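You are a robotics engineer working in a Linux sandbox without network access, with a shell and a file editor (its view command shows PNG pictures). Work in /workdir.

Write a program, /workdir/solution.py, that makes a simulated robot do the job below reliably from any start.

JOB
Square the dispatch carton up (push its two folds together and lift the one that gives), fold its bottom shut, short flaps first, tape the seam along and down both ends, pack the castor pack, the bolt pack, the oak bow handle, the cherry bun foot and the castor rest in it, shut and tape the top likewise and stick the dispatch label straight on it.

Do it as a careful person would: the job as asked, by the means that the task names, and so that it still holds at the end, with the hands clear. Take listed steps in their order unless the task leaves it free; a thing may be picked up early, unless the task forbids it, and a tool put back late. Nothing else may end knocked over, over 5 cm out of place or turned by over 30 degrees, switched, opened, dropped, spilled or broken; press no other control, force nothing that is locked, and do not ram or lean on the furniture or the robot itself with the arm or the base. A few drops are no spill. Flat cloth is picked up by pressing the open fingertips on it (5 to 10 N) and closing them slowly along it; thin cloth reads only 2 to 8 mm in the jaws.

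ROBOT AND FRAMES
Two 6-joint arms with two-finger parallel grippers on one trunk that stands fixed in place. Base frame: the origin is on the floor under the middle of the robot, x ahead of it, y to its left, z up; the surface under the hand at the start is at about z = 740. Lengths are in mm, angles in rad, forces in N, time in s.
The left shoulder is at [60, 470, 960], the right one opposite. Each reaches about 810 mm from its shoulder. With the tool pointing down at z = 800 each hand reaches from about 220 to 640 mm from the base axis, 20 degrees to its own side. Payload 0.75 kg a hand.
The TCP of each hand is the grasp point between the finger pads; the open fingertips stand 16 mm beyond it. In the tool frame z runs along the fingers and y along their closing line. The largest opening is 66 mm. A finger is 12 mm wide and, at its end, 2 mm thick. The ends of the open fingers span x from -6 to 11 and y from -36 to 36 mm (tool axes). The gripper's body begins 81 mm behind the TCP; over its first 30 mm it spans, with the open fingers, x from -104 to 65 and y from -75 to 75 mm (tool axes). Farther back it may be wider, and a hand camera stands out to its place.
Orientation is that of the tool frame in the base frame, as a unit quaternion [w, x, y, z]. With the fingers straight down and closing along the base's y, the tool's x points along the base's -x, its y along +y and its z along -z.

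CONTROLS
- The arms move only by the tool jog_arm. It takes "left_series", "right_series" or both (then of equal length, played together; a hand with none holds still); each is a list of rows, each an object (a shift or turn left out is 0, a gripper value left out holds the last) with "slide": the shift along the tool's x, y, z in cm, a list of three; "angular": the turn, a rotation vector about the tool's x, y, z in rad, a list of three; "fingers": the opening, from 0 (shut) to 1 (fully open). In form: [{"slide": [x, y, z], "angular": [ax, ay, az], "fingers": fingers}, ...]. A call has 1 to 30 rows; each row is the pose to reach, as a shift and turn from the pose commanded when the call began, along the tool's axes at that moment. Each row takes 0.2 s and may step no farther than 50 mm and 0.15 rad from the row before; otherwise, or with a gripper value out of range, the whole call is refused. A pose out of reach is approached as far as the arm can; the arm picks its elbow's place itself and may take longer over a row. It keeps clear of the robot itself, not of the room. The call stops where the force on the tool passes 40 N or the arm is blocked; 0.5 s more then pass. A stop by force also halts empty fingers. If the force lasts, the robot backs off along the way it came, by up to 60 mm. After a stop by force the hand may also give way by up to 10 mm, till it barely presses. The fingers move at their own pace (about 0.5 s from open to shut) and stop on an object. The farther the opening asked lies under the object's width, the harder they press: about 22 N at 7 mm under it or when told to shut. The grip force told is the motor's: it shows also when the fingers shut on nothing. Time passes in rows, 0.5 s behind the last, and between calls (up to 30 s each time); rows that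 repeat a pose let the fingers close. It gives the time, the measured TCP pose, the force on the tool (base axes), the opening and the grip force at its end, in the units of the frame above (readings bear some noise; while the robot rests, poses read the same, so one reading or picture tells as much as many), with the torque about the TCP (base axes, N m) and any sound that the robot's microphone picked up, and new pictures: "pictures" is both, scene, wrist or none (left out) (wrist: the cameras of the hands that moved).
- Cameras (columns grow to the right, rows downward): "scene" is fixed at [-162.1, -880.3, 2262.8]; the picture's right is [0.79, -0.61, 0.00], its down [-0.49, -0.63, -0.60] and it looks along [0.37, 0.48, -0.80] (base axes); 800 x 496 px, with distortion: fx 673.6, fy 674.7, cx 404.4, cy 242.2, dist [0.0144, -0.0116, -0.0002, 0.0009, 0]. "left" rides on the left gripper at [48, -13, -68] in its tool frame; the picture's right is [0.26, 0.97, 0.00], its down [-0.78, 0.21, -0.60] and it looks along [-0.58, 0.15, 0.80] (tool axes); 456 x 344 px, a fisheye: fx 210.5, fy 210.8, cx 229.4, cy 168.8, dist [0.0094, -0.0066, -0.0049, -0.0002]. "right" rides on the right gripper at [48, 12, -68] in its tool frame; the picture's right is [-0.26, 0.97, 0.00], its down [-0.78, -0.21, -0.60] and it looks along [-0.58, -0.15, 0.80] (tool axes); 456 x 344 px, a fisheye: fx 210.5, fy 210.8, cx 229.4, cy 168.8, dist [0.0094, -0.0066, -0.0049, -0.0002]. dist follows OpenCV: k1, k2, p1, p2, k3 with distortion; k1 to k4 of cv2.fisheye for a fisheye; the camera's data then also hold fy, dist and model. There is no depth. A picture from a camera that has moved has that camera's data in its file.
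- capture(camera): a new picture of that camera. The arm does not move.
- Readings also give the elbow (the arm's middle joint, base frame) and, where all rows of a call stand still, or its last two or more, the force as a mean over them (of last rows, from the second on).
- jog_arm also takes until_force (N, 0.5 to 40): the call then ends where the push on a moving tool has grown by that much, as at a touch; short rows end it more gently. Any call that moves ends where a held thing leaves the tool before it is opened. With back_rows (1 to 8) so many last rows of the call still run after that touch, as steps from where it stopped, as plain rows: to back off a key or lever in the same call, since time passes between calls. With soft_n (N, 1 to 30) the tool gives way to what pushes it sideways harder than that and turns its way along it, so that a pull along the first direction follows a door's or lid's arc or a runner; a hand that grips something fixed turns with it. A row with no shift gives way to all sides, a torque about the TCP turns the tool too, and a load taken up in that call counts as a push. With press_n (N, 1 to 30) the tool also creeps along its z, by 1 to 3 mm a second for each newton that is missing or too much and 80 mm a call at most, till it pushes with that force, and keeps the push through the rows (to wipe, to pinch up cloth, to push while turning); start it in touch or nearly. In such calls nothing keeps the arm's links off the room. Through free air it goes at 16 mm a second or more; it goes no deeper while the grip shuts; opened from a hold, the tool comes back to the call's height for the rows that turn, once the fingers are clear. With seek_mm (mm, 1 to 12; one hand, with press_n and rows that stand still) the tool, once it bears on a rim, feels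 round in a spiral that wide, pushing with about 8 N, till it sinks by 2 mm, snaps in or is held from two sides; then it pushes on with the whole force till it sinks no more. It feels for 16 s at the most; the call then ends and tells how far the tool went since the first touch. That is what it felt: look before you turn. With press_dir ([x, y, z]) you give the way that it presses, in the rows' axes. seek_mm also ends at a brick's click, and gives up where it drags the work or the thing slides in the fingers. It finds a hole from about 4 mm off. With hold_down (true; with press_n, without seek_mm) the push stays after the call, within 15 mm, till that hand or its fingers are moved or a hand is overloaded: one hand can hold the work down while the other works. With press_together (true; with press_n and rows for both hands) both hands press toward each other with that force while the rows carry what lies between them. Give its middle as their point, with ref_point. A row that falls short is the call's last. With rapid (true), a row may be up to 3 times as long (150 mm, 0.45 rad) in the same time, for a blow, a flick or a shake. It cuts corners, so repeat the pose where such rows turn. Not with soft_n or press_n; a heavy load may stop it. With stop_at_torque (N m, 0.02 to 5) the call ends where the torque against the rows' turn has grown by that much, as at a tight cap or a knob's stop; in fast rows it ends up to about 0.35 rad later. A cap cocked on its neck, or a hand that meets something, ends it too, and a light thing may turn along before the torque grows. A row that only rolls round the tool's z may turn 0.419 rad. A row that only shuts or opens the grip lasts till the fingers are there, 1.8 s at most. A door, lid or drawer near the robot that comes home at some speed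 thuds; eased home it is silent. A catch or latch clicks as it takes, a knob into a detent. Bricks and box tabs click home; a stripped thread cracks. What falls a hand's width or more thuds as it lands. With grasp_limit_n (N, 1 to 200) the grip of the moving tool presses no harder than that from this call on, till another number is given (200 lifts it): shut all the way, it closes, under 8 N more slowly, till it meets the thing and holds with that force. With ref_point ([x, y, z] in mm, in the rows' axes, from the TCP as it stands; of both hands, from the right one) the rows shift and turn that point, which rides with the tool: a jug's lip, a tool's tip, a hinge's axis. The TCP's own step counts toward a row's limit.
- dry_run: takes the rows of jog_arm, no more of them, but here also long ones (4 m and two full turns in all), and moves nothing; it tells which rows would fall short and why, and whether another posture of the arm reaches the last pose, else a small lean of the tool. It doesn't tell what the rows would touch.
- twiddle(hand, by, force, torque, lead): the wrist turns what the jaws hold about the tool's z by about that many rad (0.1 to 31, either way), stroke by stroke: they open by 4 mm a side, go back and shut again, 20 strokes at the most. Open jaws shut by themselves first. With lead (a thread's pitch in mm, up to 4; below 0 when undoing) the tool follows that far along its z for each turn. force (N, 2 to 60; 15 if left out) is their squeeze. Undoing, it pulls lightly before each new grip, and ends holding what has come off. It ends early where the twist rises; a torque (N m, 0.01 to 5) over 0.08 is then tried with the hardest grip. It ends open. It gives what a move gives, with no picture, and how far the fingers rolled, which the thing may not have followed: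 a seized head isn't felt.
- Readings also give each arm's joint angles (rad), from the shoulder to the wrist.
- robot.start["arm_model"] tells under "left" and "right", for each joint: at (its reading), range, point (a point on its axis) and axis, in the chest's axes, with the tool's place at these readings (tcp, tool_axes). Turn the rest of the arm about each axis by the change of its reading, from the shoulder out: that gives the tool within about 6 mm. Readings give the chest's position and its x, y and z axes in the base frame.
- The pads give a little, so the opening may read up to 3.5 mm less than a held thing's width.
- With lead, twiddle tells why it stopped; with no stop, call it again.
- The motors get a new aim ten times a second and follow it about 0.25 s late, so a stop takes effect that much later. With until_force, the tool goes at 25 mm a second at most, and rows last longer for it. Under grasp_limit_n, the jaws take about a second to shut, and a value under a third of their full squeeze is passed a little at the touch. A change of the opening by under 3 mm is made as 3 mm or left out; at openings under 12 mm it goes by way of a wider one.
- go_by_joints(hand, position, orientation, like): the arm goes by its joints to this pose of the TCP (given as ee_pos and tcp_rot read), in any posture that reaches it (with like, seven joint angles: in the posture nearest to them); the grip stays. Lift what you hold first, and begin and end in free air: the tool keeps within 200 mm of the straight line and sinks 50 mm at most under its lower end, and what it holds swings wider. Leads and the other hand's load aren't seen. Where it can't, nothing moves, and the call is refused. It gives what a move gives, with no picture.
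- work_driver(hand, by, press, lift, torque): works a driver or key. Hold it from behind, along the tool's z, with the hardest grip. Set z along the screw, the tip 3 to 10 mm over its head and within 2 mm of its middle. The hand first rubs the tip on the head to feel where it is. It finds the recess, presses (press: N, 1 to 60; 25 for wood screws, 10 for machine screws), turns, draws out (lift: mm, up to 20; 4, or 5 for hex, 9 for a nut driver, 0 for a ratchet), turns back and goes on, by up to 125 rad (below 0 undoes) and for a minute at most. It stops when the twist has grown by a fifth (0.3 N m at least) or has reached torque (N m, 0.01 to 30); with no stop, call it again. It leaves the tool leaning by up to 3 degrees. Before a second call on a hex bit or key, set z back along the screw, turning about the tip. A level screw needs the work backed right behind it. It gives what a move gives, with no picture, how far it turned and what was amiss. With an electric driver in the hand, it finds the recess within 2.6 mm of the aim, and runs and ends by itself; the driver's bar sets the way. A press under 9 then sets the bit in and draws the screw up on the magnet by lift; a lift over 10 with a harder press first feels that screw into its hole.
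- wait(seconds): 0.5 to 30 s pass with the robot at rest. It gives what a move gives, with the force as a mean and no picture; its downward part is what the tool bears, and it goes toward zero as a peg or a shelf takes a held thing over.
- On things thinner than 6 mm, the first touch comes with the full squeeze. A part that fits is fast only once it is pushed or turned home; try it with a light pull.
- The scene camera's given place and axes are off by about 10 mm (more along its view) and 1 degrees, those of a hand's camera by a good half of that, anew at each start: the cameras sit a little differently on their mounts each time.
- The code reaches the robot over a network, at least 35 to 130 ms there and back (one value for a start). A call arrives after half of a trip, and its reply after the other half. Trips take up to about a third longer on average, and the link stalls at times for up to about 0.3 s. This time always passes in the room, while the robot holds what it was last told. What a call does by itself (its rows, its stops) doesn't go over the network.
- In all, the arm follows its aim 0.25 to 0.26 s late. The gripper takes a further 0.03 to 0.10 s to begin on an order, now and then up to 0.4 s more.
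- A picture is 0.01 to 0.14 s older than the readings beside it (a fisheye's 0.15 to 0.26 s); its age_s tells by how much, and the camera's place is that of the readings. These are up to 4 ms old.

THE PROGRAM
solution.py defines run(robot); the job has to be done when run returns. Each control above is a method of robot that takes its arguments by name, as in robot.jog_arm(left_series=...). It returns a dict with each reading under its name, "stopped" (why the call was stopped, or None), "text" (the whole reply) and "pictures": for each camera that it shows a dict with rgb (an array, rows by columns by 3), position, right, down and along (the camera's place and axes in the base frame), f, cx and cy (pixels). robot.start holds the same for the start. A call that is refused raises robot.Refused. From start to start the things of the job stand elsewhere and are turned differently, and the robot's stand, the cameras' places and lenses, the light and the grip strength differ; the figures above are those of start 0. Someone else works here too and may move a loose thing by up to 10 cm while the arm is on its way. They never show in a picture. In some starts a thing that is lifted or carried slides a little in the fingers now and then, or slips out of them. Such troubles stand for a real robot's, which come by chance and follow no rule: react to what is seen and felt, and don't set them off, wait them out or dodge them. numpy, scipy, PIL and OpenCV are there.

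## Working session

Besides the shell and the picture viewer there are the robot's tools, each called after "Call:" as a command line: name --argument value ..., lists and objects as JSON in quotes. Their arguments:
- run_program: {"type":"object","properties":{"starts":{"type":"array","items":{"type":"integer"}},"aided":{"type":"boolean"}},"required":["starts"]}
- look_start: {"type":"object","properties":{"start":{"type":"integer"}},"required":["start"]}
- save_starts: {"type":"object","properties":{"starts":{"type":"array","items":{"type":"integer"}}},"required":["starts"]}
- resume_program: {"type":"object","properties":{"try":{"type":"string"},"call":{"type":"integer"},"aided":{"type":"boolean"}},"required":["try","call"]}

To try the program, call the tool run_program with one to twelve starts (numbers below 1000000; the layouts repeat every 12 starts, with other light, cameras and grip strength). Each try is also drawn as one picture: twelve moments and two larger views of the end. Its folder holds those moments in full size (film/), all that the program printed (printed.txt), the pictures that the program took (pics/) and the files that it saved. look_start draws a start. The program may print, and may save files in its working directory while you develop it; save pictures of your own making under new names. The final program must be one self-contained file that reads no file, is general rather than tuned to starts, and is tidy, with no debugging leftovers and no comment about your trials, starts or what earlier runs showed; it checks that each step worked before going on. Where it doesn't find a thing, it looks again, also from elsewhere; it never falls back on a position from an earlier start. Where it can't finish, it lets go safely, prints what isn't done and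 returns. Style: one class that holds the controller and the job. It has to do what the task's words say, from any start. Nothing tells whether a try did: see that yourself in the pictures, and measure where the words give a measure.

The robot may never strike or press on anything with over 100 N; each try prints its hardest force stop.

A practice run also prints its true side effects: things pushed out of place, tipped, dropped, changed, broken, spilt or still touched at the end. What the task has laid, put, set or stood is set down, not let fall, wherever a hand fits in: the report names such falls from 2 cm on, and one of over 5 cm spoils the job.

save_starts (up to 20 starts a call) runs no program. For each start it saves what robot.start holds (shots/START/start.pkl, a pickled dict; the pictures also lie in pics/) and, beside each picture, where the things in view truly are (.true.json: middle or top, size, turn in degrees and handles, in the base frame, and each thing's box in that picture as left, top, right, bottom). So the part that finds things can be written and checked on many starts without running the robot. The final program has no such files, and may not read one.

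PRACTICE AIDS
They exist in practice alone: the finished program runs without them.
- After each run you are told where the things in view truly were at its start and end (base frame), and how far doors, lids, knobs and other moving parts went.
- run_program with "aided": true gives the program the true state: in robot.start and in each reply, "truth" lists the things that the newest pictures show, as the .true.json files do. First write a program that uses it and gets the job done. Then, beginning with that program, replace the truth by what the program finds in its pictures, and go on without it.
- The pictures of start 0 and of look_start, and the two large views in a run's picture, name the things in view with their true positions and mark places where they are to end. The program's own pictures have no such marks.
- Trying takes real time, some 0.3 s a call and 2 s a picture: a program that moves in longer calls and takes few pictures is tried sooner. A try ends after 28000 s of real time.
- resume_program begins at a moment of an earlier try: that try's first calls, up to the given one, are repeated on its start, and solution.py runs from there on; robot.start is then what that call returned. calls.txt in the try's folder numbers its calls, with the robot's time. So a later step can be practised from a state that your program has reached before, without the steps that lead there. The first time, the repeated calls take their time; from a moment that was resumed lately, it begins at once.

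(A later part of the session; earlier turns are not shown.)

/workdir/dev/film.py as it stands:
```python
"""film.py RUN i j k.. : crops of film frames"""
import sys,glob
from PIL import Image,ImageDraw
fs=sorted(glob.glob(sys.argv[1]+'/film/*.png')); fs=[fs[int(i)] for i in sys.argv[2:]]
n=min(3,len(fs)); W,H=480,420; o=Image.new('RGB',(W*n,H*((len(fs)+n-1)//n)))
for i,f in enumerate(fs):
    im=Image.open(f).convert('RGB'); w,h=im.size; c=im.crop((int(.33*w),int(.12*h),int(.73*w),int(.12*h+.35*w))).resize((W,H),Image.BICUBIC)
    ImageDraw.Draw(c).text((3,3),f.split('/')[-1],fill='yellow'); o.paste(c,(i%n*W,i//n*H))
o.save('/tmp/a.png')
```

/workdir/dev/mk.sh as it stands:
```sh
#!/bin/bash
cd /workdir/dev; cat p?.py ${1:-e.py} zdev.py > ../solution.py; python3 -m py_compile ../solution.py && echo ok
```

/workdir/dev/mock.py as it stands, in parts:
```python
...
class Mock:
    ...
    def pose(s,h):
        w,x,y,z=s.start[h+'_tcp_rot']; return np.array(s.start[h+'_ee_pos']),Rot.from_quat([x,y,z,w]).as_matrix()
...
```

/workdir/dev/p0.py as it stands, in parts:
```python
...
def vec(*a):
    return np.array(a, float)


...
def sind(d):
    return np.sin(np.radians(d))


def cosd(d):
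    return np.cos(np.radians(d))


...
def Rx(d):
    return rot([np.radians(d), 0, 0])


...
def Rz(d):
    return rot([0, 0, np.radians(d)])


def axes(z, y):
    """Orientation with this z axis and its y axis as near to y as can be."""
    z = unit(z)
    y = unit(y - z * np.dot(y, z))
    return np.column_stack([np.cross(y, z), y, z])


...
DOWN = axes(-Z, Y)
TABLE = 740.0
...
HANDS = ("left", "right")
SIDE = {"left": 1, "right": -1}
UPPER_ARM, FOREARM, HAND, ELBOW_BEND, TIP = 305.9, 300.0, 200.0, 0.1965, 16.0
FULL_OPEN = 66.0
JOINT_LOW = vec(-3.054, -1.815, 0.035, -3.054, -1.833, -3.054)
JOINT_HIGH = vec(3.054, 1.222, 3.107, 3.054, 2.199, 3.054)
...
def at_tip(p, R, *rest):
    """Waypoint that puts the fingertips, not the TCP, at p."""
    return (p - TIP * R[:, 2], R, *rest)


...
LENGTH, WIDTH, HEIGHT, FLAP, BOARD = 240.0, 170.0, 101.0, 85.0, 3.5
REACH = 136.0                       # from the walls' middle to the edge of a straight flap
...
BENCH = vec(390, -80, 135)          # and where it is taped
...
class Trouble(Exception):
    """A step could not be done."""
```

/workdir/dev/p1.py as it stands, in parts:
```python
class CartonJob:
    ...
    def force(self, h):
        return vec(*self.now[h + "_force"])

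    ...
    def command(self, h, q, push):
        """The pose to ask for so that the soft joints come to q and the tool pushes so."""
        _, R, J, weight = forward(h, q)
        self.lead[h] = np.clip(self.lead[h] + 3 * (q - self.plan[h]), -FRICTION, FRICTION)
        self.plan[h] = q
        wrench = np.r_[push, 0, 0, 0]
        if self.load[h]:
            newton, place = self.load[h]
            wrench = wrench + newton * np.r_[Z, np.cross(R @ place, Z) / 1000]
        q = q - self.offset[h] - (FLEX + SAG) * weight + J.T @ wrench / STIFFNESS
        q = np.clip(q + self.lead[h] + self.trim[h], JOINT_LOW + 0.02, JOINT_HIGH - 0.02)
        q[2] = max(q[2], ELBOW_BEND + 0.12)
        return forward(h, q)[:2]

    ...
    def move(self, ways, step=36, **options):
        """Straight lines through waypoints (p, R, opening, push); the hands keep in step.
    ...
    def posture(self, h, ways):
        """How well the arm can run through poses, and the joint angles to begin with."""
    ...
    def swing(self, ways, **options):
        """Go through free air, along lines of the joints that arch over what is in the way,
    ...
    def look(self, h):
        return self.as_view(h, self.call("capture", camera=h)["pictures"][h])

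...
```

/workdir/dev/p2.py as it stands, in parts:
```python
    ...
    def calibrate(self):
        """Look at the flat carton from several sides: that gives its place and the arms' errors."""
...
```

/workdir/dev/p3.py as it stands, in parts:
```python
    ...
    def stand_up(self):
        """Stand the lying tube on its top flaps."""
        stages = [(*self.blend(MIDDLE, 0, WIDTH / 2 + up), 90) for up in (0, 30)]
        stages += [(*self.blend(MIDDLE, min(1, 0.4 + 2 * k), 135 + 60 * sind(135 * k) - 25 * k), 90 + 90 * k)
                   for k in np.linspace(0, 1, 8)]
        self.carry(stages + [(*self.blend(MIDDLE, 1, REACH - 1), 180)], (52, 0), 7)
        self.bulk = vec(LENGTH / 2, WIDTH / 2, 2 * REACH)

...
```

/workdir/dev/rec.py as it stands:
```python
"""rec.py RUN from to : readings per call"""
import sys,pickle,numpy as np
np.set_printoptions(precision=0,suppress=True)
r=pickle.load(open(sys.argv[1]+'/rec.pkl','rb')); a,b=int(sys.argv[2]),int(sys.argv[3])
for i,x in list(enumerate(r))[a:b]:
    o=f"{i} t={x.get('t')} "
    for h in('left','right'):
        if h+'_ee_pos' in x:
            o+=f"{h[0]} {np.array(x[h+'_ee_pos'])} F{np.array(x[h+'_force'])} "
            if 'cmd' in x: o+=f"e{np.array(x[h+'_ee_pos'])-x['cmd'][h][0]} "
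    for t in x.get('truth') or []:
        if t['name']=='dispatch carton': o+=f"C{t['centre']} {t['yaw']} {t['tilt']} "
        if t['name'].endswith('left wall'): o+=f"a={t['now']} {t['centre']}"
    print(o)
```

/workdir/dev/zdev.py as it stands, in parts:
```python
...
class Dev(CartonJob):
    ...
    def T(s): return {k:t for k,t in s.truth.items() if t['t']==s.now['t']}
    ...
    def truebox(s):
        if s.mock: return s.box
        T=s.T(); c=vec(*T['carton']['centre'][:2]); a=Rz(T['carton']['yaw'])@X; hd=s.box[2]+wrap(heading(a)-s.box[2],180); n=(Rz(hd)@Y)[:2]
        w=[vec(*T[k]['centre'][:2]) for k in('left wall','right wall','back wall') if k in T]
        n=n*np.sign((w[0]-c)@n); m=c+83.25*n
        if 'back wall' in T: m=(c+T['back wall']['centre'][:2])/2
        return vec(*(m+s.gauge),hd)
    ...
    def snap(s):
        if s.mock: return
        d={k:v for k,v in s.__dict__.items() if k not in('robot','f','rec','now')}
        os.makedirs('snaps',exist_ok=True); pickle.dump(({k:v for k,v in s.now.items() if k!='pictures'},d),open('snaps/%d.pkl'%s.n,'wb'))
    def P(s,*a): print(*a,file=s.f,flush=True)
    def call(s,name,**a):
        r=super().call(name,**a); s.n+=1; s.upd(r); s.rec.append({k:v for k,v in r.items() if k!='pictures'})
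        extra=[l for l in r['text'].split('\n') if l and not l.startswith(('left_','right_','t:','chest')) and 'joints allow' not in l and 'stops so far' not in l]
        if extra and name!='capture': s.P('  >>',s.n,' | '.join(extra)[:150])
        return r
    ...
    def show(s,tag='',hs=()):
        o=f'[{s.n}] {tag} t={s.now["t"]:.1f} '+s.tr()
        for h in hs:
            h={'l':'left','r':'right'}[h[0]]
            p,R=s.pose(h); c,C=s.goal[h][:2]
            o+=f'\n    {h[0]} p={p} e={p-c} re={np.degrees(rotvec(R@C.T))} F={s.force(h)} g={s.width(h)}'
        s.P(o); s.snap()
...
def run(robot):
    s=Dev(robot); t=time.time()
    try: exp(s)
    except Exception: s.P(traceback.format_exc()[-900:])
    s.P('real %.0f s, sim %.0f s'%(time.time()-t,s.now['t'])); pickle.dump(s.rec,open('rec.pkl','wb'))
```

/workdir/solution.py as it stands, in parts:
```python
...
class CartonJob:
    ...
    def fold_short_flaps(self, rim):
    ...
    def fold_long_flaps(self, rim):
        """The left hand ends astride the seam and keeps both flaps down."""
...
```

View /tmp/a.png

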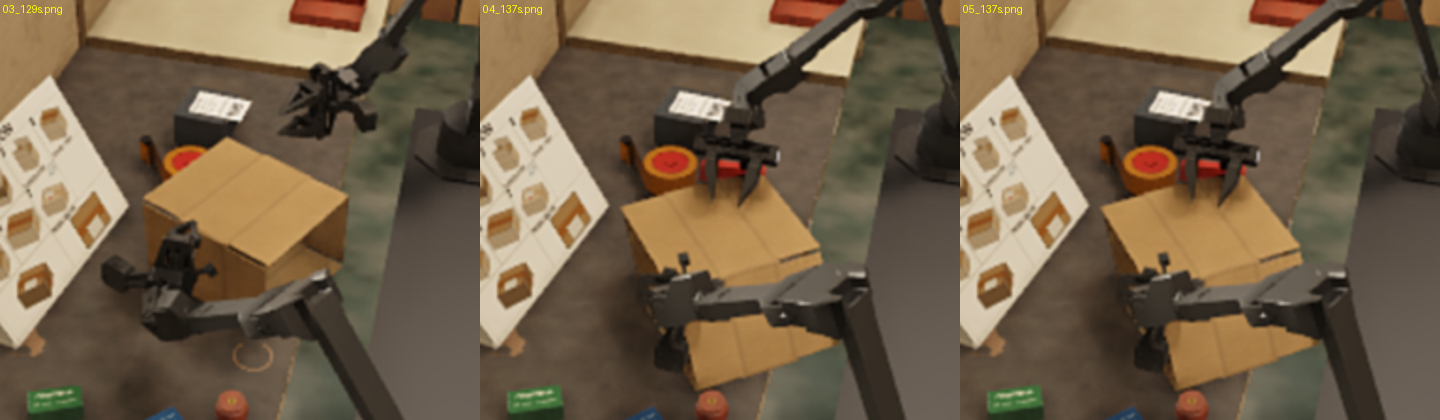

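```bash
cd /workdir; cat > dev/e.py <<'E'

    def init_job(self): pass
def cal(s):
    if s.n==0:
        if s.mock: c=s.truth['carton'] if 'carton' in s.truth else dict(centre=[440,40],yaw=-90); s.flat=vec(*c['centre'][:2],c['yaw']+90)
        else: s.flat=s.calibrate()
        s.show('cal'); s.P(s.flat,*[np.degrees(x) for x in s.offset.values()])
def see(s,tag):
    s.call('capture',camera='scene'); s.show(tag); s.box=s.truebox(); s.P('   box',s.box)
def exp(s):
    cal(s)
    s.carried={h:[] for h in HANDS}; s.box=vec(427,-129,65); s.bulk=vec(125,140,175)
    s.move({'right':[(s.goal['right'][0]+vec(0,-80,30),s.goal['right'][1])]})
    both=s.both
    def fine(*ways,**k):
        for w in ways:
            both(w,**k); s.show('.','lr')
            if s.n in (43,44,45): s.look('left'); s.look('right')
            if s.n>51: raise Trouble('x')
    s.both=fine
    s.stand_up(); see(s,'stood')
E
python3 - <<'E'
p=open('/workdir/dev/zdev.py').read()
p=p.replace("if k not in('robot','f','rec','now')","if k not in('robot','f','rec','now') and not callable(v)").replace("traceback.format_exc()[-900:]","'Traceback',*[f'{f.name}:{f.lineno}' for f in traceback.extract_tb(sys.exc_info()[2])],repr(sys.exc_info()[1])")
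open('/workdir/dev/zdev.py','w').write(p)
E
dev/mk.sh && python3 dev/mock.py runs/026_start3 36
```

```text
ok
Traceback run:809 exp:746 stand_up:675 carry:658 fine:744 Trouble('x')
real 0 s, sim 141 s
```

Call:
resume_program --try "026_start3" --call 36 --aided true

```text
start 3: the program ran to its end; ended at 142 s after 16 calls; force stops 0; side effects: spares carton right is still touched; picture: runs/031_start3/film.png
truly, at the start (base frame, mm): dispatch carton middle [491.0, 16.0, 742.0], turned -111.0 degrees; castor pack middle [646.0, 286.0, 757.0], turned -155.0 degrees; dispatch carton inside top [449.0, 32.0, 828.0], turned -111.0 degrees; bolt pack middle [469.0, 292.0, 755.0], turned 47.0 degrees; oak bow handle middle [533.0, 409.0, 755.0], turned 169.0 degrees; cherry bun foot middle [372.0, 220.0, 759.0], turned -95.0 degrees; castor rest middle [377.0, 318.0, 749.0], turned 26.0 degrees; dispatch label middle [580.0, -527.0, 815.0], turned -94.0 degrees; dispatch carton back bottom flap middle [342.0, -108.0, 752.0], turned to 0.0 degrees (shut 90.0, open 0.0); dispatch carton back wall middle [429.0, -142.0, 752.0], turned to 178.0 degrees (shut 90.0, open 0.0); dispatch carton front bottom flap middle [403.0, 50.0, 742.0], turned to 0.0 degrees (shut 90.0, open 0.0); dispatch carton back top flap middle [517.0, -176.0, 752.0], turned to 0.0 degrees (shut 90.0, open 0.0); dispatch carton left bottom flap middle [420.0, 81.0, 749.0], turned to 0.0 degrees (shut 90.0, open 0.0); dispatch carton left wall middle [503.0, 49.0, 749.0], turned to 2.0 degrees (shut 90.0, open 0.0); dispatch carton front top flap middle [578.0, -18.0, 742.0], turned to 0.0 degrees (shut 90.0, open 0.0); dispatch carton left top flap middle [587.0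, 16.0, 749.0], turned to 0.0 degrees (shut 90.0, open 0.0)
truly, at the end (base frame, mm): castor pack middle [646.0, 286.0, 757.0], turned -155.0 degrees; bolt pack middle [469.0, 292.0, 755.0], turned 47.0 degrees; oak bow handle middle [533.0, 409.0, 755.0], turned 169.0 degrees; cherry bun foot middle [372.0, 220.0, 759.0], turned -95.0 degrees; castor rest middle [377.0, 318.0, 749.0], turned 26.0 degrees; dispatch label middle [580.0, -527.0, 815.0], turned -94.0 degrees; dispatch carton back top flap middle [444.0, 45.0, 914.0], turned to 0.1 degrees (shut 90.0, open 0.0); dispatch carton right wall middle [434.0, -99.0, 828.0], turned to 81.7 degrees (shut 90.0, open 0.0); dispatch carton back wall middle [369.0, -11.0, 914.0], turned to 98.3 degrees (shut 90.0, open 0.0); dispatch carton right bottom flap middle [362.0, -152.0, 827.0], turned to 0.0 degrees (shut 90.0, open 0.0); dispatch carton left top flap middle [362.0, 151.0, 828.0], turned to -0.0 degrees (shut 90.0, open 0.0); dispatch carton back bottom flap middle [293.0, -66.0, 913.0], turned to 0.4 degrees (shut 90.0, open 0.0); dispatch carton right top flap middle [506.0, -45.0, 827.0], turned to 0.0 degrees (shut 90.0, open 0.0); dispatch carton left wall middle [289.0, 97.0, 828.0], turned to 81.7 degrees (shut 90.0, open 0.0); dispatch carton front top flap middle [430.0, 65.0, 743.0], turned to 1.0 degrees (shut 90.0, open 0.0); dispatch carton left bottom flap middle [217.0, 44.0, 828.0], turned to -0.0 degrees (shut 90.0, open 0.0)
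truly, parts that move: dispatch carton back bottom flap turns from 90 (shut) to 0 (open) degrees: 0 at the start, 0 to 0.4 on the way, 0.4 at the end; dispatch carton back wall turns from 90 (shut) to 0 (open) degrees: 178 at the start, 86.2 to 178 on the way, 98.3 at the end; dispatch carton front bottom flap turns from 90 (shut) to 0 (open) degrees: 0 at the start, 0 to 0.3 on the way, 0.3 at the end; dispatch carton back top flap turns from 90 (shut) to 0 (open) degrees: 0 at the start, 0 to 0.1 on the way, 0.1 at the end; dispatch carton left bottom flap turns from 90 (shut) to 0 (open) degrees: 0 at the start, 0 to 0 on the way, -0 at the end; dispatch carton left wall turns from 90 (shut) to 0 (open) degrees: 2 at the start, 2 to 93.8 on the way, 81.7 at the end; dispatch carton front top flap turns from 90 (shut) to 0 (open) degrees: 0 at the start, 0 to 1 on the way, 1 at the end; dispatch carton left top flap turns from 90 (shut) to 0 (open) degrees: 0 at the start, 0 to 0 on the way, -0 at the end
```

```bash
cd /workdir; cut -c1-200 $(dev/L)/log.txt | head -44; ls $(dev/L)/pics | grep png
```

```text
resumed 36 0.4
[40] . t=131.0 C[427, -129, 742] y-115 t0 a=93.5 
    l p=[483.8  14.5 878.9] e=[-1.  -1.   1.9] re=[-0.  -0.2  0.1] F=[-1.4  2.3  0.9] g=44.4
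    r p=[ 359.9 -274.6  877.4] e=[-0.3 -2.4  0.4] re=[-0.1 -0.2 -0.3] F=[-0.3 -0.6  1.6] g=44.0
[41] . t=132.2 C[429, -130, 742] y-115 t0 a=90 
    l p=[483.    2.4 878.8] e=[6.7 4.9 1.8] re=[-0.4 -0.2  0.9] F=[-1.2  4.8  2.1] g=44.3
    r p=[ 369.7 -258.5  875.8] e=[ 1.1 -4.4 -1.2] re=[ 0.3  0.1 -0.7] F=[-3.1 -4.5  2.2] g=44.0
[42] . t=132.9 C[431, -130, 742] y-115 t0 a=89.9 
    l p=[485.9   2.2 879.1] e=[9.6 4.8 2.1] re=[-0.2 -0.4  1.5] F=[ 1.9 12.8  1.2] g=44.3
    r p=[ 370.6 -257.8  875.8] e=[ 2.  -3.7 -1.2] re=[ 0.3  0.2 -0.8] F=[ -6.  -12.    2.9] g=43.9
[42] squeeze t=132.9 C[431, -130, 742] y-115 t0 a=89.9 
    l p=[485.9   2.2 879.1] e=[9.6 4.8 2.1] re=[-0.2 -0.4  1.5] F=[ 1.9 12.8  1.2] g=44.3
    r p=[ 370.6 -257.8  875.8] e=[ 2.  -3.7 -1.2] re=[ 0.3  0.2 -0.8] F=[ -6.  -12.    2.9] g=43.9
[43] . t=133.9 C[426, -128, 767] y-116 t3 a=87.2 
    l p=[483.4   3.2 898.4] e=[ 7.1  5.8 -8.6] re=[0.6 0.9 1.1] F=[ 6.5  8.2 -3. ] g=44.3
    r p=[ 368.1 -257.   906.4] e=[-0.6 -2.9 -0.6] re=[-0.   0.5 -0.4] F=[ -3.6 -10.1  -2.5] g=44.0
[46] . t=135.3 C[414, -87, 788] y-104 t2 a=87.4 
    l p=[444.4  53.  920.7] e=[ 4.8  5.1 -6.3] re=[0.4 0.7 1. ] F=[ 4.1  9.3 -2.4] g=44.3
    r p=[ 380.3 -224.3  926. ] e=[ 3.8 -5.6 -1. ] re=[ 0.2  0.3 -1.1] F=[ -3.1 -11.4  -1.8] g=44.0
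[47] . t=136.6 C[385, -52, 807] y-96 t14 a=87.1 
    l p=[429.   86.2 937.4] e=[ 5.   6.3 -6.3] re=[0.2 0.6 1.2] F=[ 3.3  8.2 -3.4] g=44.3
    r p=[ 394.2 -195.7  941.8] e=[ 3.7 -4.2 -1. ] re=[ 0.1  0.1 -1. ] F=[-1.1 -8.8 -1.8] g=44.0
[48] . t=137.8 C[355, -26, 828] y-87 t26 a=85.3 
    l p=[408.8 114.7 948.6] e=[ 0.3  1.9 -6.8] re=[0.5 0.7 0.2] F=[ 1.2  7.6 -2.1] g=44.3
    r p=[ 411.6 -167.7  954.3] e=[ 6.2 -8.1 -1. ] re=[ 0.  -0.  -1.7] F=[ 0.6 -9.4 -2.9] g=44.0
[49] . t=138.9 C[354, 9, 742] y-54 t0 a=81.3 
    l p=[407.4 103.9 962.5] e=[ -8.4 -11.6   1.4] re=[-0.3 -0.2 -2. ] F=[-0.5 -0.1 -2.6] g=44.4
    r p=[ 403.7 -141.9  961.8] e=[-12.1  13.6   0.7] re=[-0.1 -0.4  2.4] F=[-0.2 -0.5 -1.7] g=44.0
[50] . t=140.0 C[354, 9, 742] y-54 t0 a=81.3 
    l p=[412.6 101.2 960.1] e=[-12.3 -13.9   1.3] re=[-0.1  0.  -2. ] F=[-1.6  0.4  0. ] g=44.4
    r p=[ 413.9 -141.1  962.1] e=[-11.   14.    3.3] re=[ 0.6 -0.4  2.3] F=[-2.2 -0.7  0. ] g=44.0
[51] . t=140.9 C[354, 9, 742] y-54 t0 a=81.3 
    l p=[420.1  99.7 950.7] e=[-12.6 -15.2   2.9] re=[-0.5 -0.  -2. ] F=[-3.6  0.4  0.3] g=44.4
    r p=[ 421.4 -141.4  949.4] e=[-11.4  13.5   1.6] re=[ 0.4 -0.1  2. ] F=[-2.7 -0.5 -0.5] g=44.0
[52] . t=142.1 C[354, 9, 742] y-54 t0 a=81.6 
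    l p=[425.2  99.9 930.8] e=[-13.4 -15.1   2.5] re=[-0.5  0.  -2.4] F=[-2.3  1.3  0.1] g=44.4
    r p=[ 429.8 -140.1  932.3] e=[-8.9 14.9  4.1] re=[ 0.7 -0.4  2. ] F=[-2.3 -1.6  2.2] g=43.9
Traceback run:809 exp:746 stand_up:675 carry:658 fine:744 Trouble('x')
real 23 s, sim 142 s
061_left.png
062_right.png
```

```bash
cd /workdir; python3 - <<'E'
p=open('dev/e.py').read()
p=p[:p.index('def exp(s)')]+'''def exp(s):
    cal(s)
    def hands(F,up,tilt=(33,0),head=65,c=vec(427,-129,825),yaw=0):
        a,b,cc=(Rz(head+yaw)@Rx(90)).T; o={}
        for h,t in zip(HANDS,tilt):
            inw=-SIDE[h]*a; y=s.goal[h][1][:,1]; R=axes(inw*cosd(t)+cc*sind(t),y)
            o[h]=at_tip(c-inw*126+52*b+up*Z,R,44,F*inw)
        return o
    def sh(t):
        s.call('capture',camera='scene') if 'carton' not in s.T() else 0
        s.show(t); s.P('      ',s.pose('left')[0],s.pose('right')[0],s.force('left'),s.force('right'))
    s.both(hands(16,0),hands(16,22),step=10); sh('16')
    s.call('wait',seconds=6); sh('16+6s')
    for F in (10,6,4,3,2,1.3):
        s.both(hands(F,22),step=10); s.call('wait',seconds=2); sh(F)
'''
open('dev/e.py','w').write(p)
E
dev/mk.sh && python3 dev/mock.py runs/031_start3 42
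```

```text
ok
real 0 s, sim 157 s
```

Call:
resume_program --try "031_start3" --call 42 --aided true

```text
start 3: the program ran to its end; ended at 161 s after 14 calls; force stops 0; side effects: spares carton right is still touched; spares carton left is still touched; picture: runs/032_start3/film.png
truly, at the start (base frame, mm): dispatch carton middle [491.0, 16.0, 742.0], turned -111.0 degrees; castor pack middle [646.0, 286.0, 757.0], turned -155.0 degrees; dispatch carton inside top [449.0, 32.0, 828.0], turned -111.0 degrees; bolt pack middle [469.0, 292.0, 755.0], turned 47.0 degrees; oak bow handle middle [533.0, 409.0, 755.0], turned 169.0 degrees; cherry bun foot middle [372.0, 220.0, 759.0], turned -95.0 degrees; castor rest middle [377.0, 318.0, 749.0], turned 26.0 degrees; dispatch label middle [580.0, -527.0, 815.0], turned -94.0 degrees; dispatch carton back bottom flap middle [342.0, -108.0, 752.0], turned to 0.0 degrees (shut 90.0, open 0.0); dispatch carton back wall middle [429.0, -142.0, 752.0], turned to 178.0 degrees (shut 90.0, open 0.0); dispatch carton front bottom flap middle [403.0, 50.0, 742.0], turned to 0.0 degrees (shut 90.0, open 0.0); dispatch carton back top flap middle [517.0, -176.0, 752.0], turned to 0.0 degrees (shut 90.0, open 0.0); dispatch carton left bottom flap middle [420.0, 81.0, 749.0], turned to 0.0 degrees (shut 90.0, open 0.0); dispatch carton left wall middle [503.0, 49.0, 749.0], turned to 2.0 degrees (shut 90.0, open 0.0); dispatch carton front top flap middle [578.0, -18.0, 742.0], turned to 0.0 degrees (shut 90.0, open 0.0); dispatch carton left top flap middle [587.0, 16.0, 749.0], turned to 0.0 degrees (shut 90.0, open 0.0)
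truly, at the end (base frame, mm): dispatch carton middle [422.0, -129.0, 761.0], turned -115.0 degrees; castor pack middle [646.0, 286.0, 757.0], turned -155.0 degrees; bolt pack middle [469.0, 292.0, 755.0], turned 47.0 degrees; oak bow handle middle [533.0, 409.0, 755.0], turned 169.0 degrees; cherry bun foot middle [372.0, 220.0, 759.0], turned -95.0 degrees; castor rest middle [377.0, 318.0, 749.0], turned 26.0 degrees; dispatch label middle [580.0, -527.0, 815.0], turned -94.0 degrees; dispatch carton right wall middle [372.0, -240.0, 853.0], turned to 86.8 degrees (shut 90.0, open 0.0); dispatch carton left wall middle [473.0, -19.0, 842.0], turned to 86.8 degrees (shut 90.0, open 0.0); dispatch carton left bottom flap middle [392.0, 19.0, 843.0], turned to -0.0 degrees (shut 90.0, open 0.0); dispatch carton right top flap middle [453.0, -278.0, 852.0], turned to 0.0 degrees (shut 90.0, open 0.0); dispatch carton right bottom flap middle [290.0, -202.0, 854.0], turned to 0.0 degrees (shut 90.0, open 0.0); dispatch carton left top flap middle [555.0, -56.0, 840.0], turned to -0.0 degrees (shut 90.0, open 0.0); dispatch carton back wall middle [423.0, -130.0, 934.0], turned to 93.2 degrees (shut 90.0, open 0.0); dispatch carton back bottom flap middle [338.0, -91.0, 935.0], turned to 0.0 degrees (shut 90.0, open 0.0); dispatch carton back top flap middle [509.0, -169.0, 933.0], turned to 0.0 degrees (shut 90.0, open 0.0)
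truly, parts that move: dispatch carton back bottom flap turns from 90 (shut) to 0 (open) degrees: 0 at the start, 0 to 0 on the way, 0 at the end; dispatch carton back wall turns from 90 (shut) to 0 (open) degrees: 178 at the start, 86.2 to 178 on the way, 93.2 at the end; dispatch carton front bottom flap turns from 90 (shut) to 0 (open) degrees: 0 at the start, 0 to 0.3 on the way, 0.3 at the end; dispatch carton back top flap turns from 90 (shut) to 0 (open) degrees: 0 at the start, 0 to 0 on the way, 0 at the end; dispatch carton left bottom flap turns from 90 (shut) to 0 (open) degrees: 0 at the start, 0 to 0 on the way, -0 at the end; dispatch carton left wall turns from 90 (shut) to 0 (open) degrees: 2 at the start, 2 to 93.8 on the way, 86.8 at the end; dispatch carton front top flap turns from 90 (shut) to 0 (open) degrees: 0 at the start, 0 to 0 on the way, 0 at the end; dispatch carton left top flap turns from 90 (shut) to 0 (open) degrees: 0 at the start, 0 to 0 on the way, -0 at the end
```

```bash
cd /workdir; cut -c1-200 $(dev/L)/log.txt | head -44
```

```text
resumed 42 0.6
[43] 16 t=134.3 C[425, -129, 759] y-115 t4 a=86.1 
       [480.3   2.9 889. ] [ 366.4 -257.6  899.8] [ 9.5 14.8 -4.2] [ -4.8 -13.5  -2.5]
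[44] 16+6s t=140.8 C[424, -129, 759] y-115 t4 a=86.1 
       [479.1   2.4 889.7] [ 366.  -258.   900.1] [ 8.4 14.8 -3.4] [ -6.4 -15.2  -2.6]
[46] 10 t=144.1 C[422, -129, 759] y-115 t4 a=86.1 
       [478.2   2.5 889.4] [ 364.6 -258.   900.6] [ 6.8  8.9 -2.8] [-2.8 -9.  -0.9]
[48] 6 t=147.4 C[422, -128, 759] y-115 t4 a=85.9 
       [477.3   2.6 889.2] [ 364.6 -258.5  900.3] [ 3.3  4.2 -2.7] [-1.9 -5.  -1.9]
[50] 4 t=150.7 C[422, -128, 759] y-115 t4 a=86 
       [476.9   2.7 889.4] [ 364.6 -258.6  900.2] [ 4.6  2.3 -3.3] [-1.2 -3.5 -1.8]
[52] 3 t=154.1 C[422, -128, 760] y-115 t3 a=86.2 
       [477.1   2.6 890.3] [ 364.8 -258.9  900.2] [ 2.   2.6 -2.8] [-1.3 -2.8 -1.4]
[54] 2 t=157.4 C[422, -129, 760] y-115 t3 a=86.4 
       [476.8   2.9 891.1] [ 364.7 -258.9  900.2] [ 2.  -0.1 -3. ] [-0.2 -0.8 -0.5]
[56] 1.3 t=160.8 C[422, -129, 761] y-115 t3 a=86.8 
       [476.9   3.  892.1] [ 364.5 -258.7  900.1] [ 2.6  0.4 -1.8] [-1.3 -0.3 -0.7]
real 32 s, sim 161 s
```

```bash
cd /workdir; ls runs/031_start3/film | tr '\n' ' '; python3 - <<'E'
import pickle,numpy as np
np.set_printoptions(precision=0,suppress=True)
r=pickle.load(open('runs/031_start3/rec.pkl','rb'))
for x in r[9:13]:
    print(x['t'],np.degrees(x['left_joint angles']),np.degrees(x['right_joint angles']),[l for l in x['text'].split('\n') if not l.startswith(('left_','right_','t:','chest'))])
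    print('   ',[(t['name'][16:],t['centre']) for t in x['truth'] if 'carton' in t['name']])
E
python3 dev/film.py runs/031_start3 6 7 8 9 && echo done
```

```text
00_110s.png 01_110s.png 02_121s.png 03_121s.png 04_121s.png 05_129s.png 06_129s.png 07_137s.png 08_137s.png 09_137s.png 10_142s.png 11_142s.png 135.3 [ 33.  36.   0. 109. 138.  64. -63.] [ 10.  24.   0. 137. -60. -81. -73.] ["left joints allow a turn about the tool's z of: [1.92, -4.014]", "right joints allow a turn about the tool's z of: [4.189, -1.745]"]
doneTraceback (most recent call last):
  File "<stdin>", line 6, in <module>
KeyError: 'centre'
```

```bash
cd /workdir; python3 - <<'E'
import pickle,numpy as np
np.set_printoptions(precision=0,suppress=True)
r=pickle.load(open('runs/031_start3/rec.pkl','rb'))
for x in r[9:14]:
    print(x['t'],np.degrees(x['left_joint angles']),np.degrees(x['right_joint angles']),[l for l in x['text'].split('\n') if not l.startswith(('left_','right_','t:','chest')) and 'allow' not in l])
    print('   ',[(t['name'][16:],t.get('centre')) for t in x['truth'] if 'wall' in t['name'] or 'right' in t['name']])
E
cat runs/031_start3/calls.txt | tail -8 | cut -c1-150
```

```text
135.3 [ 33.  36.   0. 109. 138.  64. -63.] [ 10.  24.   0. 137. -60. -81. -73.] []
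    [('right wall', [385.0, -205.0, 880.0]), ('left wall', [444.0, 31.0, 870.0]), ('right top flap', [473.0, -227.0, 879.0]), ('right bottom flap', [298.0, -184.0, 881.0]), ('back wall', [415.0, -87.0, 962.0])]
136.6 [ 33.  25.   0. 120. 142.  56. -54.] [ 18.  18.   0. 137. -48. -70. -59.] []
    [('right wall', [391.0, -176.0, 897.0]), ('left wall', [418.0, 66.0, 886.0]), ('right bottom flap', [304.0, -165.0, 917.0]), ('right top flap', [478.0, -186.0, 876.0]), ('back wall', [425.0, -58.0, 976.0])]
137.8 [ 33.  15.   0. 127. 141.  48. -40.] [ 25.  12.   0. 133. -45. -52. -41.] []
    [('right wall', [400.0, -149.0, 911.0]), ('left wall', [388.0, 95.0, 900.0]), ('right bottom flap', [319.0, -151.0, 951.0]), ('right top flap', [480.0, -146.0, 871.0]), ('back wall', [432.0, -28.0, 983.0])]
138.9 [ 34.  12.   0. 123. 130.  37. -18.] [ 29.   9.   0. 128. -56. -39. -18.] []
    [('back wall', [370.0, -11.0, 914.0]), ('right bottom flap', [362.0, -153.0, 827.0]), ('right wall', [434.0, -99.0, 827.0]), ('left wall', [290.0, 97.0, 828.0]), ('right top flap', [507.0, -46.0, 827.0])]
140.0 [ 34.  11.   0. 118. 109.  32.  14.] [ 28.   9.   0. 122. -74. -35.  10.] []
    [('back wall', [370.0, -11.0, 914.0]), ('right wall', [434.0, -99.0, 827.0]), ('right bottom flap', [362.0, -153.0, 827.0]), ('left wall', [290.0, 97.0, 828.0]), ('right top flap', [507.0, -46.0, 827.0])]
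45 134.0 s capture
46 135.3 s jog_arm
47 136.6 s jog_arm
48 137.8 s jog_arm
49 138.9 s jog_arm
50 140.0 s jog_arm
51 140.9 s jog_arm
52 142.1 s jog_arm
```

```bash
cd /workdir
git init -q 2>/dev/null; mv dev/p3.py dev/p4.py; cat > dev/p3.py <<'E'

    # ------------------------------------------------------------ squaring up

    def at_fold(self, y, z, lean, push=(0, 0), opening=0):
        """The right-hand fingertip on the line along which the flat carton is pushed."""
        C = Rz(self.flat[2])
        tip = vec(-25, y + opening / 2 * cosd(lean), z + opening / 2 * sind(lean))
        return at_tip(vec(*self.flat[:2], TABLE) + C @ tip, C @ Rx(lean) @ DOWN, opening, C @ vec(0, *push))

    def on_line(self, h):
        return (Rz(-self.flat[2]) @ (self.tip(h) - vec(*self.flat[:2], TABLE)))[1:]

    def break_folds(self, force):
        """Push the two folds together and lift the right one; tells whether it gave."""
        at = self.at_fold
        self.swing({"left": [at(140, 100, -30)], "right": [at(-303, 100, 20)]})
        self.move({"left": [at(133, 20, -30)], "right": [at(-301, 20, 20)]})
        self.move({"left": [at(128, 4, -30), at(128, 0, -30, (0, -4))],
                   "right": [at(-300, 4, 20), at(-300, 0, 20, (0, -4))]}, step=8)
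        stop, low = self.on_line("left"), self.on_line("right")[1]
        self.move({"left": [at(*stop, -30, (0, -0.7 * force))], "right": [at(-300, low + 8, 20)]}, step=10)
        fold = stop[0] - 413
        self.move({"left": [at(*stop, -30, (-0.8 * force, -0.7 * force))],
                   "right": [at(fold, low + 8, 20), at(fold, low + 8, 20, (force, 0)),
                             at(fold + 2, 25, 16, (force, 1)), at(fold + 5, 45, 2, (force, 1))]}, step=8)
        self.show('lift', 'lr')
        self.flat[:2] += (Rz(self.flat[2]) @ Y)[:2] * (self.on_line("left")[0] - 123)

        def raised(angle, push, lean):
            return at(-125 - WIDTH * cosd(angle), 7 + WIDTH * sind(angle), lean, (push, 0))

        self.move({"left": [at(123, stop[1], -30, (-6, -8))],
                   "right": [raised(25, 10, 15), raised(40, 5, 25), raised(55, 3, 30)]}, step=15)
        self.show('55', 'r'); self.P(self.on_line("left"), self.on_line("right"))
        gave = 325 < self.on_line("left")[0] - self.on_line("right")[0] < 365
        self.move({"left": [at(123, stop[1], -30, (-2, -4))],
                   "right": [raised(40, 2, 25), raised(20, 0, 15), at(-305, 70, 12), at(-305, 100, 12)]}, step=20)
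        return gave

    def bend_folds(self):
        """Hook the raised fold and take it over the top and well past square, for it springs back."""
        at, lean, shift = self.at_fold, 12, -160
        low = self.on_line("left")[1]

        def hook(angle, push=(0, 0), slid=0, up=0, back=0):
            tipped = np.interp(angle, [110, 160], [lean, 0])
            hang = FULL_OPEN * sind(tipped)
            y = -LENGTH / 2 - WIDTH * cosd(angle) - BOARD * min(1, 1 / np.tan(np.radians(angle / 2)))
            y += hang * (np.tan(np.radians(tipped)) - np.tan(np.radians(max(0, angle - 90))))
            return at(y + slid - back, 7 + WIDTH * sind(angle) - hang + up, tipped, push, FULL_OPEN)

        self.move({"right": [hook(12, up=60, back=15), hook(12, back=15), hook(12)]}, step=20)
        self.move({"left": [at(123, low, -30, (-6, -6))],
                   "right": [hook(13, (8, 0)), hook(20, (8, 0)), hook(40, (7, 0)), hook(55, (6, -1))]}, step=15)
        self.show('hook55', 'r')
        slides = [(angle, np.interp(angle, [55, 90], [0, shift])) for angle in (65, 75, 85, 90)]
        self.move({"left": [at(123 + slid, low + 2, np.interp(angle, [55, 80], [-30, -42]), (-4, 0))
                            for angle, slid in slides],
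                   "right": [hook(angle, (4, -3), slid) for angle, slid in slides]}, step=15)
        self.move({"right": [hook(90, (2, -8), shift)]}, step=15)
        self.show('90', 'lr')
        self.move({"left": [at(180 + shift, 20, -42), at(100, 100, -42), at(200, 150, -30)]})
        self.move({"right": [hook(angle, (0, -5), shift) for angle in np.linspace(90, 133, 6)]}, step=20)
        self.show('133', 'r')
        self.call("wait", seconds=15)
        self.move({"right": [hook(angle, (0, -2), shift) for angle in (125, 115, 105, 97)]
                   + [hook(95, slid=shift, up=40, back=15), hook(95, slid=shift - 60, up=70)]}, step=25)
        self.box = vec(*(self.flat[:2] + shift * (Rz(self.flat[2]) @ Y)[:2]), self.flat[2] + 90)
        self.bulk = vec(LENGTH / 2, REACH, WIDTH + 4)
E
python3 - <<'E'
p=open('/workdir/dev/e.py').read()
p=p[:p.index('def exp(s)')]+'''def exp(s):
    cal(s)
    ok=s.break_folds(20); s.P('gave',ok); s.bend_folds(); s.call('capture',camera='scene'); s.show('squared'); s.P(s.box)
    if not s.mock: c=s.truth['carton']; s.box=vec(*c['centre'][:2],c['yaw']+180)
    s.stand_up(); see(s,'stood')
    if not s.mock and s.truth['carton']['tilt']<80: return
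    s.fold_short_flaps(187); see(s,'short')
    s.shift(BENCH,187); see(s,'bench')
    s.fold_long_flaps(187); see(s,'long')
'''
open('/workdir/dev/e.py','w').write(p)
E
dev/mk.sh && for i in 0 1 2 3 4 5 6 7 8 9 10 11; do python3 dev/mock.py $i; done
```

```text
ok
real 1 s, sim 108 s
real 1 s, sim 108 s
Traceback run:875 exp:806 bend_folds:684 move:430 play:869 play:378 Trouble('the left arm cannot turn far enough at [456. -56. 742.]')
real 0 s, sim 20 s

Traceback run:875 exp:806 bend_folds:684 move:430 play:869 play:378 Trouble('the left arm cannot turn far enough at [436. -57. 740.]')
real 0 s, sim 20 s

real 1 s, sim 108 s
real 1 s, sim 108 s
real 1 s, sim 108 s
real 1 s, sim 108 s
real 1 s, sim 108 s
real 1 s, sim 108 s
real 1 s, sim 108 s
real 1 s, sim 109 s
```

```bash
cd /workdir; python3 - <<'E'
p=open('dev/p0.py').read()
p=p.replace("JOINT_LOW = vec(-3.054, -1.815, 0.035,","JOINT_LOW = vec(-3.054, -1.815, 0.3,")
open('dev/p0.py','w').write(p)
p=open('dev/p1.py').read()
p=p.replace("        q[2] = max(q[2], ELBOW_BEND + 0.12)\n","")
open('dev/p1.py','w').write(p)
p=open('dev/p3.py').read()
p=p.replace("at, lean, shift = self.at_fold, 12, -160","at, lean = self.at_fold, 12")
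p=p.replace("""        self.move({"right": [hook(12, up=60""","""        shift = max(range(-70, -171, -10), key=lambda slid: min(
            self.posture("left", [at(123 + slid, 0, -42)])[0], self.posture("right", [hook(133, slid=slid)])[0] - 0.1))
        self.move({"right": [hook(12, up=60""")
open('dev/p3.py','w').write(p)
E
dev/mk.sh && for i in 0 1 2 3 4 5 6 7 8 9 10 11; do python3 dev/mock.py $i; grep -A1 squared /tmp/mock/log.txt | tail -1;  grep -o " m-\?[0-9]*" /tmp/mock/log.txt | tr -d ' m' | sort -n | head -3 | tr '\n' ' '; done
```

```text
ok
real 1 s, sim 108 s
[ 440.  -149.8   90. ]
   real 1 s, sim 108 s
[ 472.8 -146.1  106. ]
   real 1 s, sim 107 s
[ 467.7 -105.1   74. ]
   real 1 s, sim 116 s
[ 443.7 -107.2   69. ]
   real 1 s, sim 109 s
[ 387.3 -161.2   84. ]
   real 1 s, sim 108 s
[ 438.1 -143.5   88. ]
   real 1 s, sim 109 s
[ 490. -153.   90.]
   real 1 s, sim 108 s
[ 389.3 -122.6   91. ]
   real 1 s, sim 108 s
[ 440.  -148.5   90. ]
   real 1 s, sim 108 s
[ 440.  -148.5   90. ]
   real 1 s, sim 108 s
[ 440.  -155.3   90. ]
   real 1 s, sim 108 s
[ 438.3 -157.9   78. ]
   
```

```bash
cd /workdir; python3 - <<'E'
p=open('dev/p3.py').read()
p=p.replace("key=lambda slid: min(","key=lambda slid: slid / 1000 + min(").replace("slid=slid)])[0] - 0.1))","slid=slid)])[0]))")
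open('dev/p3.py','w').write(p)
E
dev/mk.sh && for i in 1 2 3 6 7; do python3 dev/mock.py $i; grep -A1 squared /tmp/mock/log.txt | tail -1; done
```

```text
ok
real 1 s, sim 107 s
[445.2 -49.9 106. ]
real 1 s, sim 107 s
[ 467.7 -105.1   74. ]
real 1 s, sim 116 s
[ 443.7 -107.2   69. ]
real 1 s, sim 107 s
[490. -53.  90.]
real 1 s, sim 107 s
[387.5 -22.6  91. ]
```

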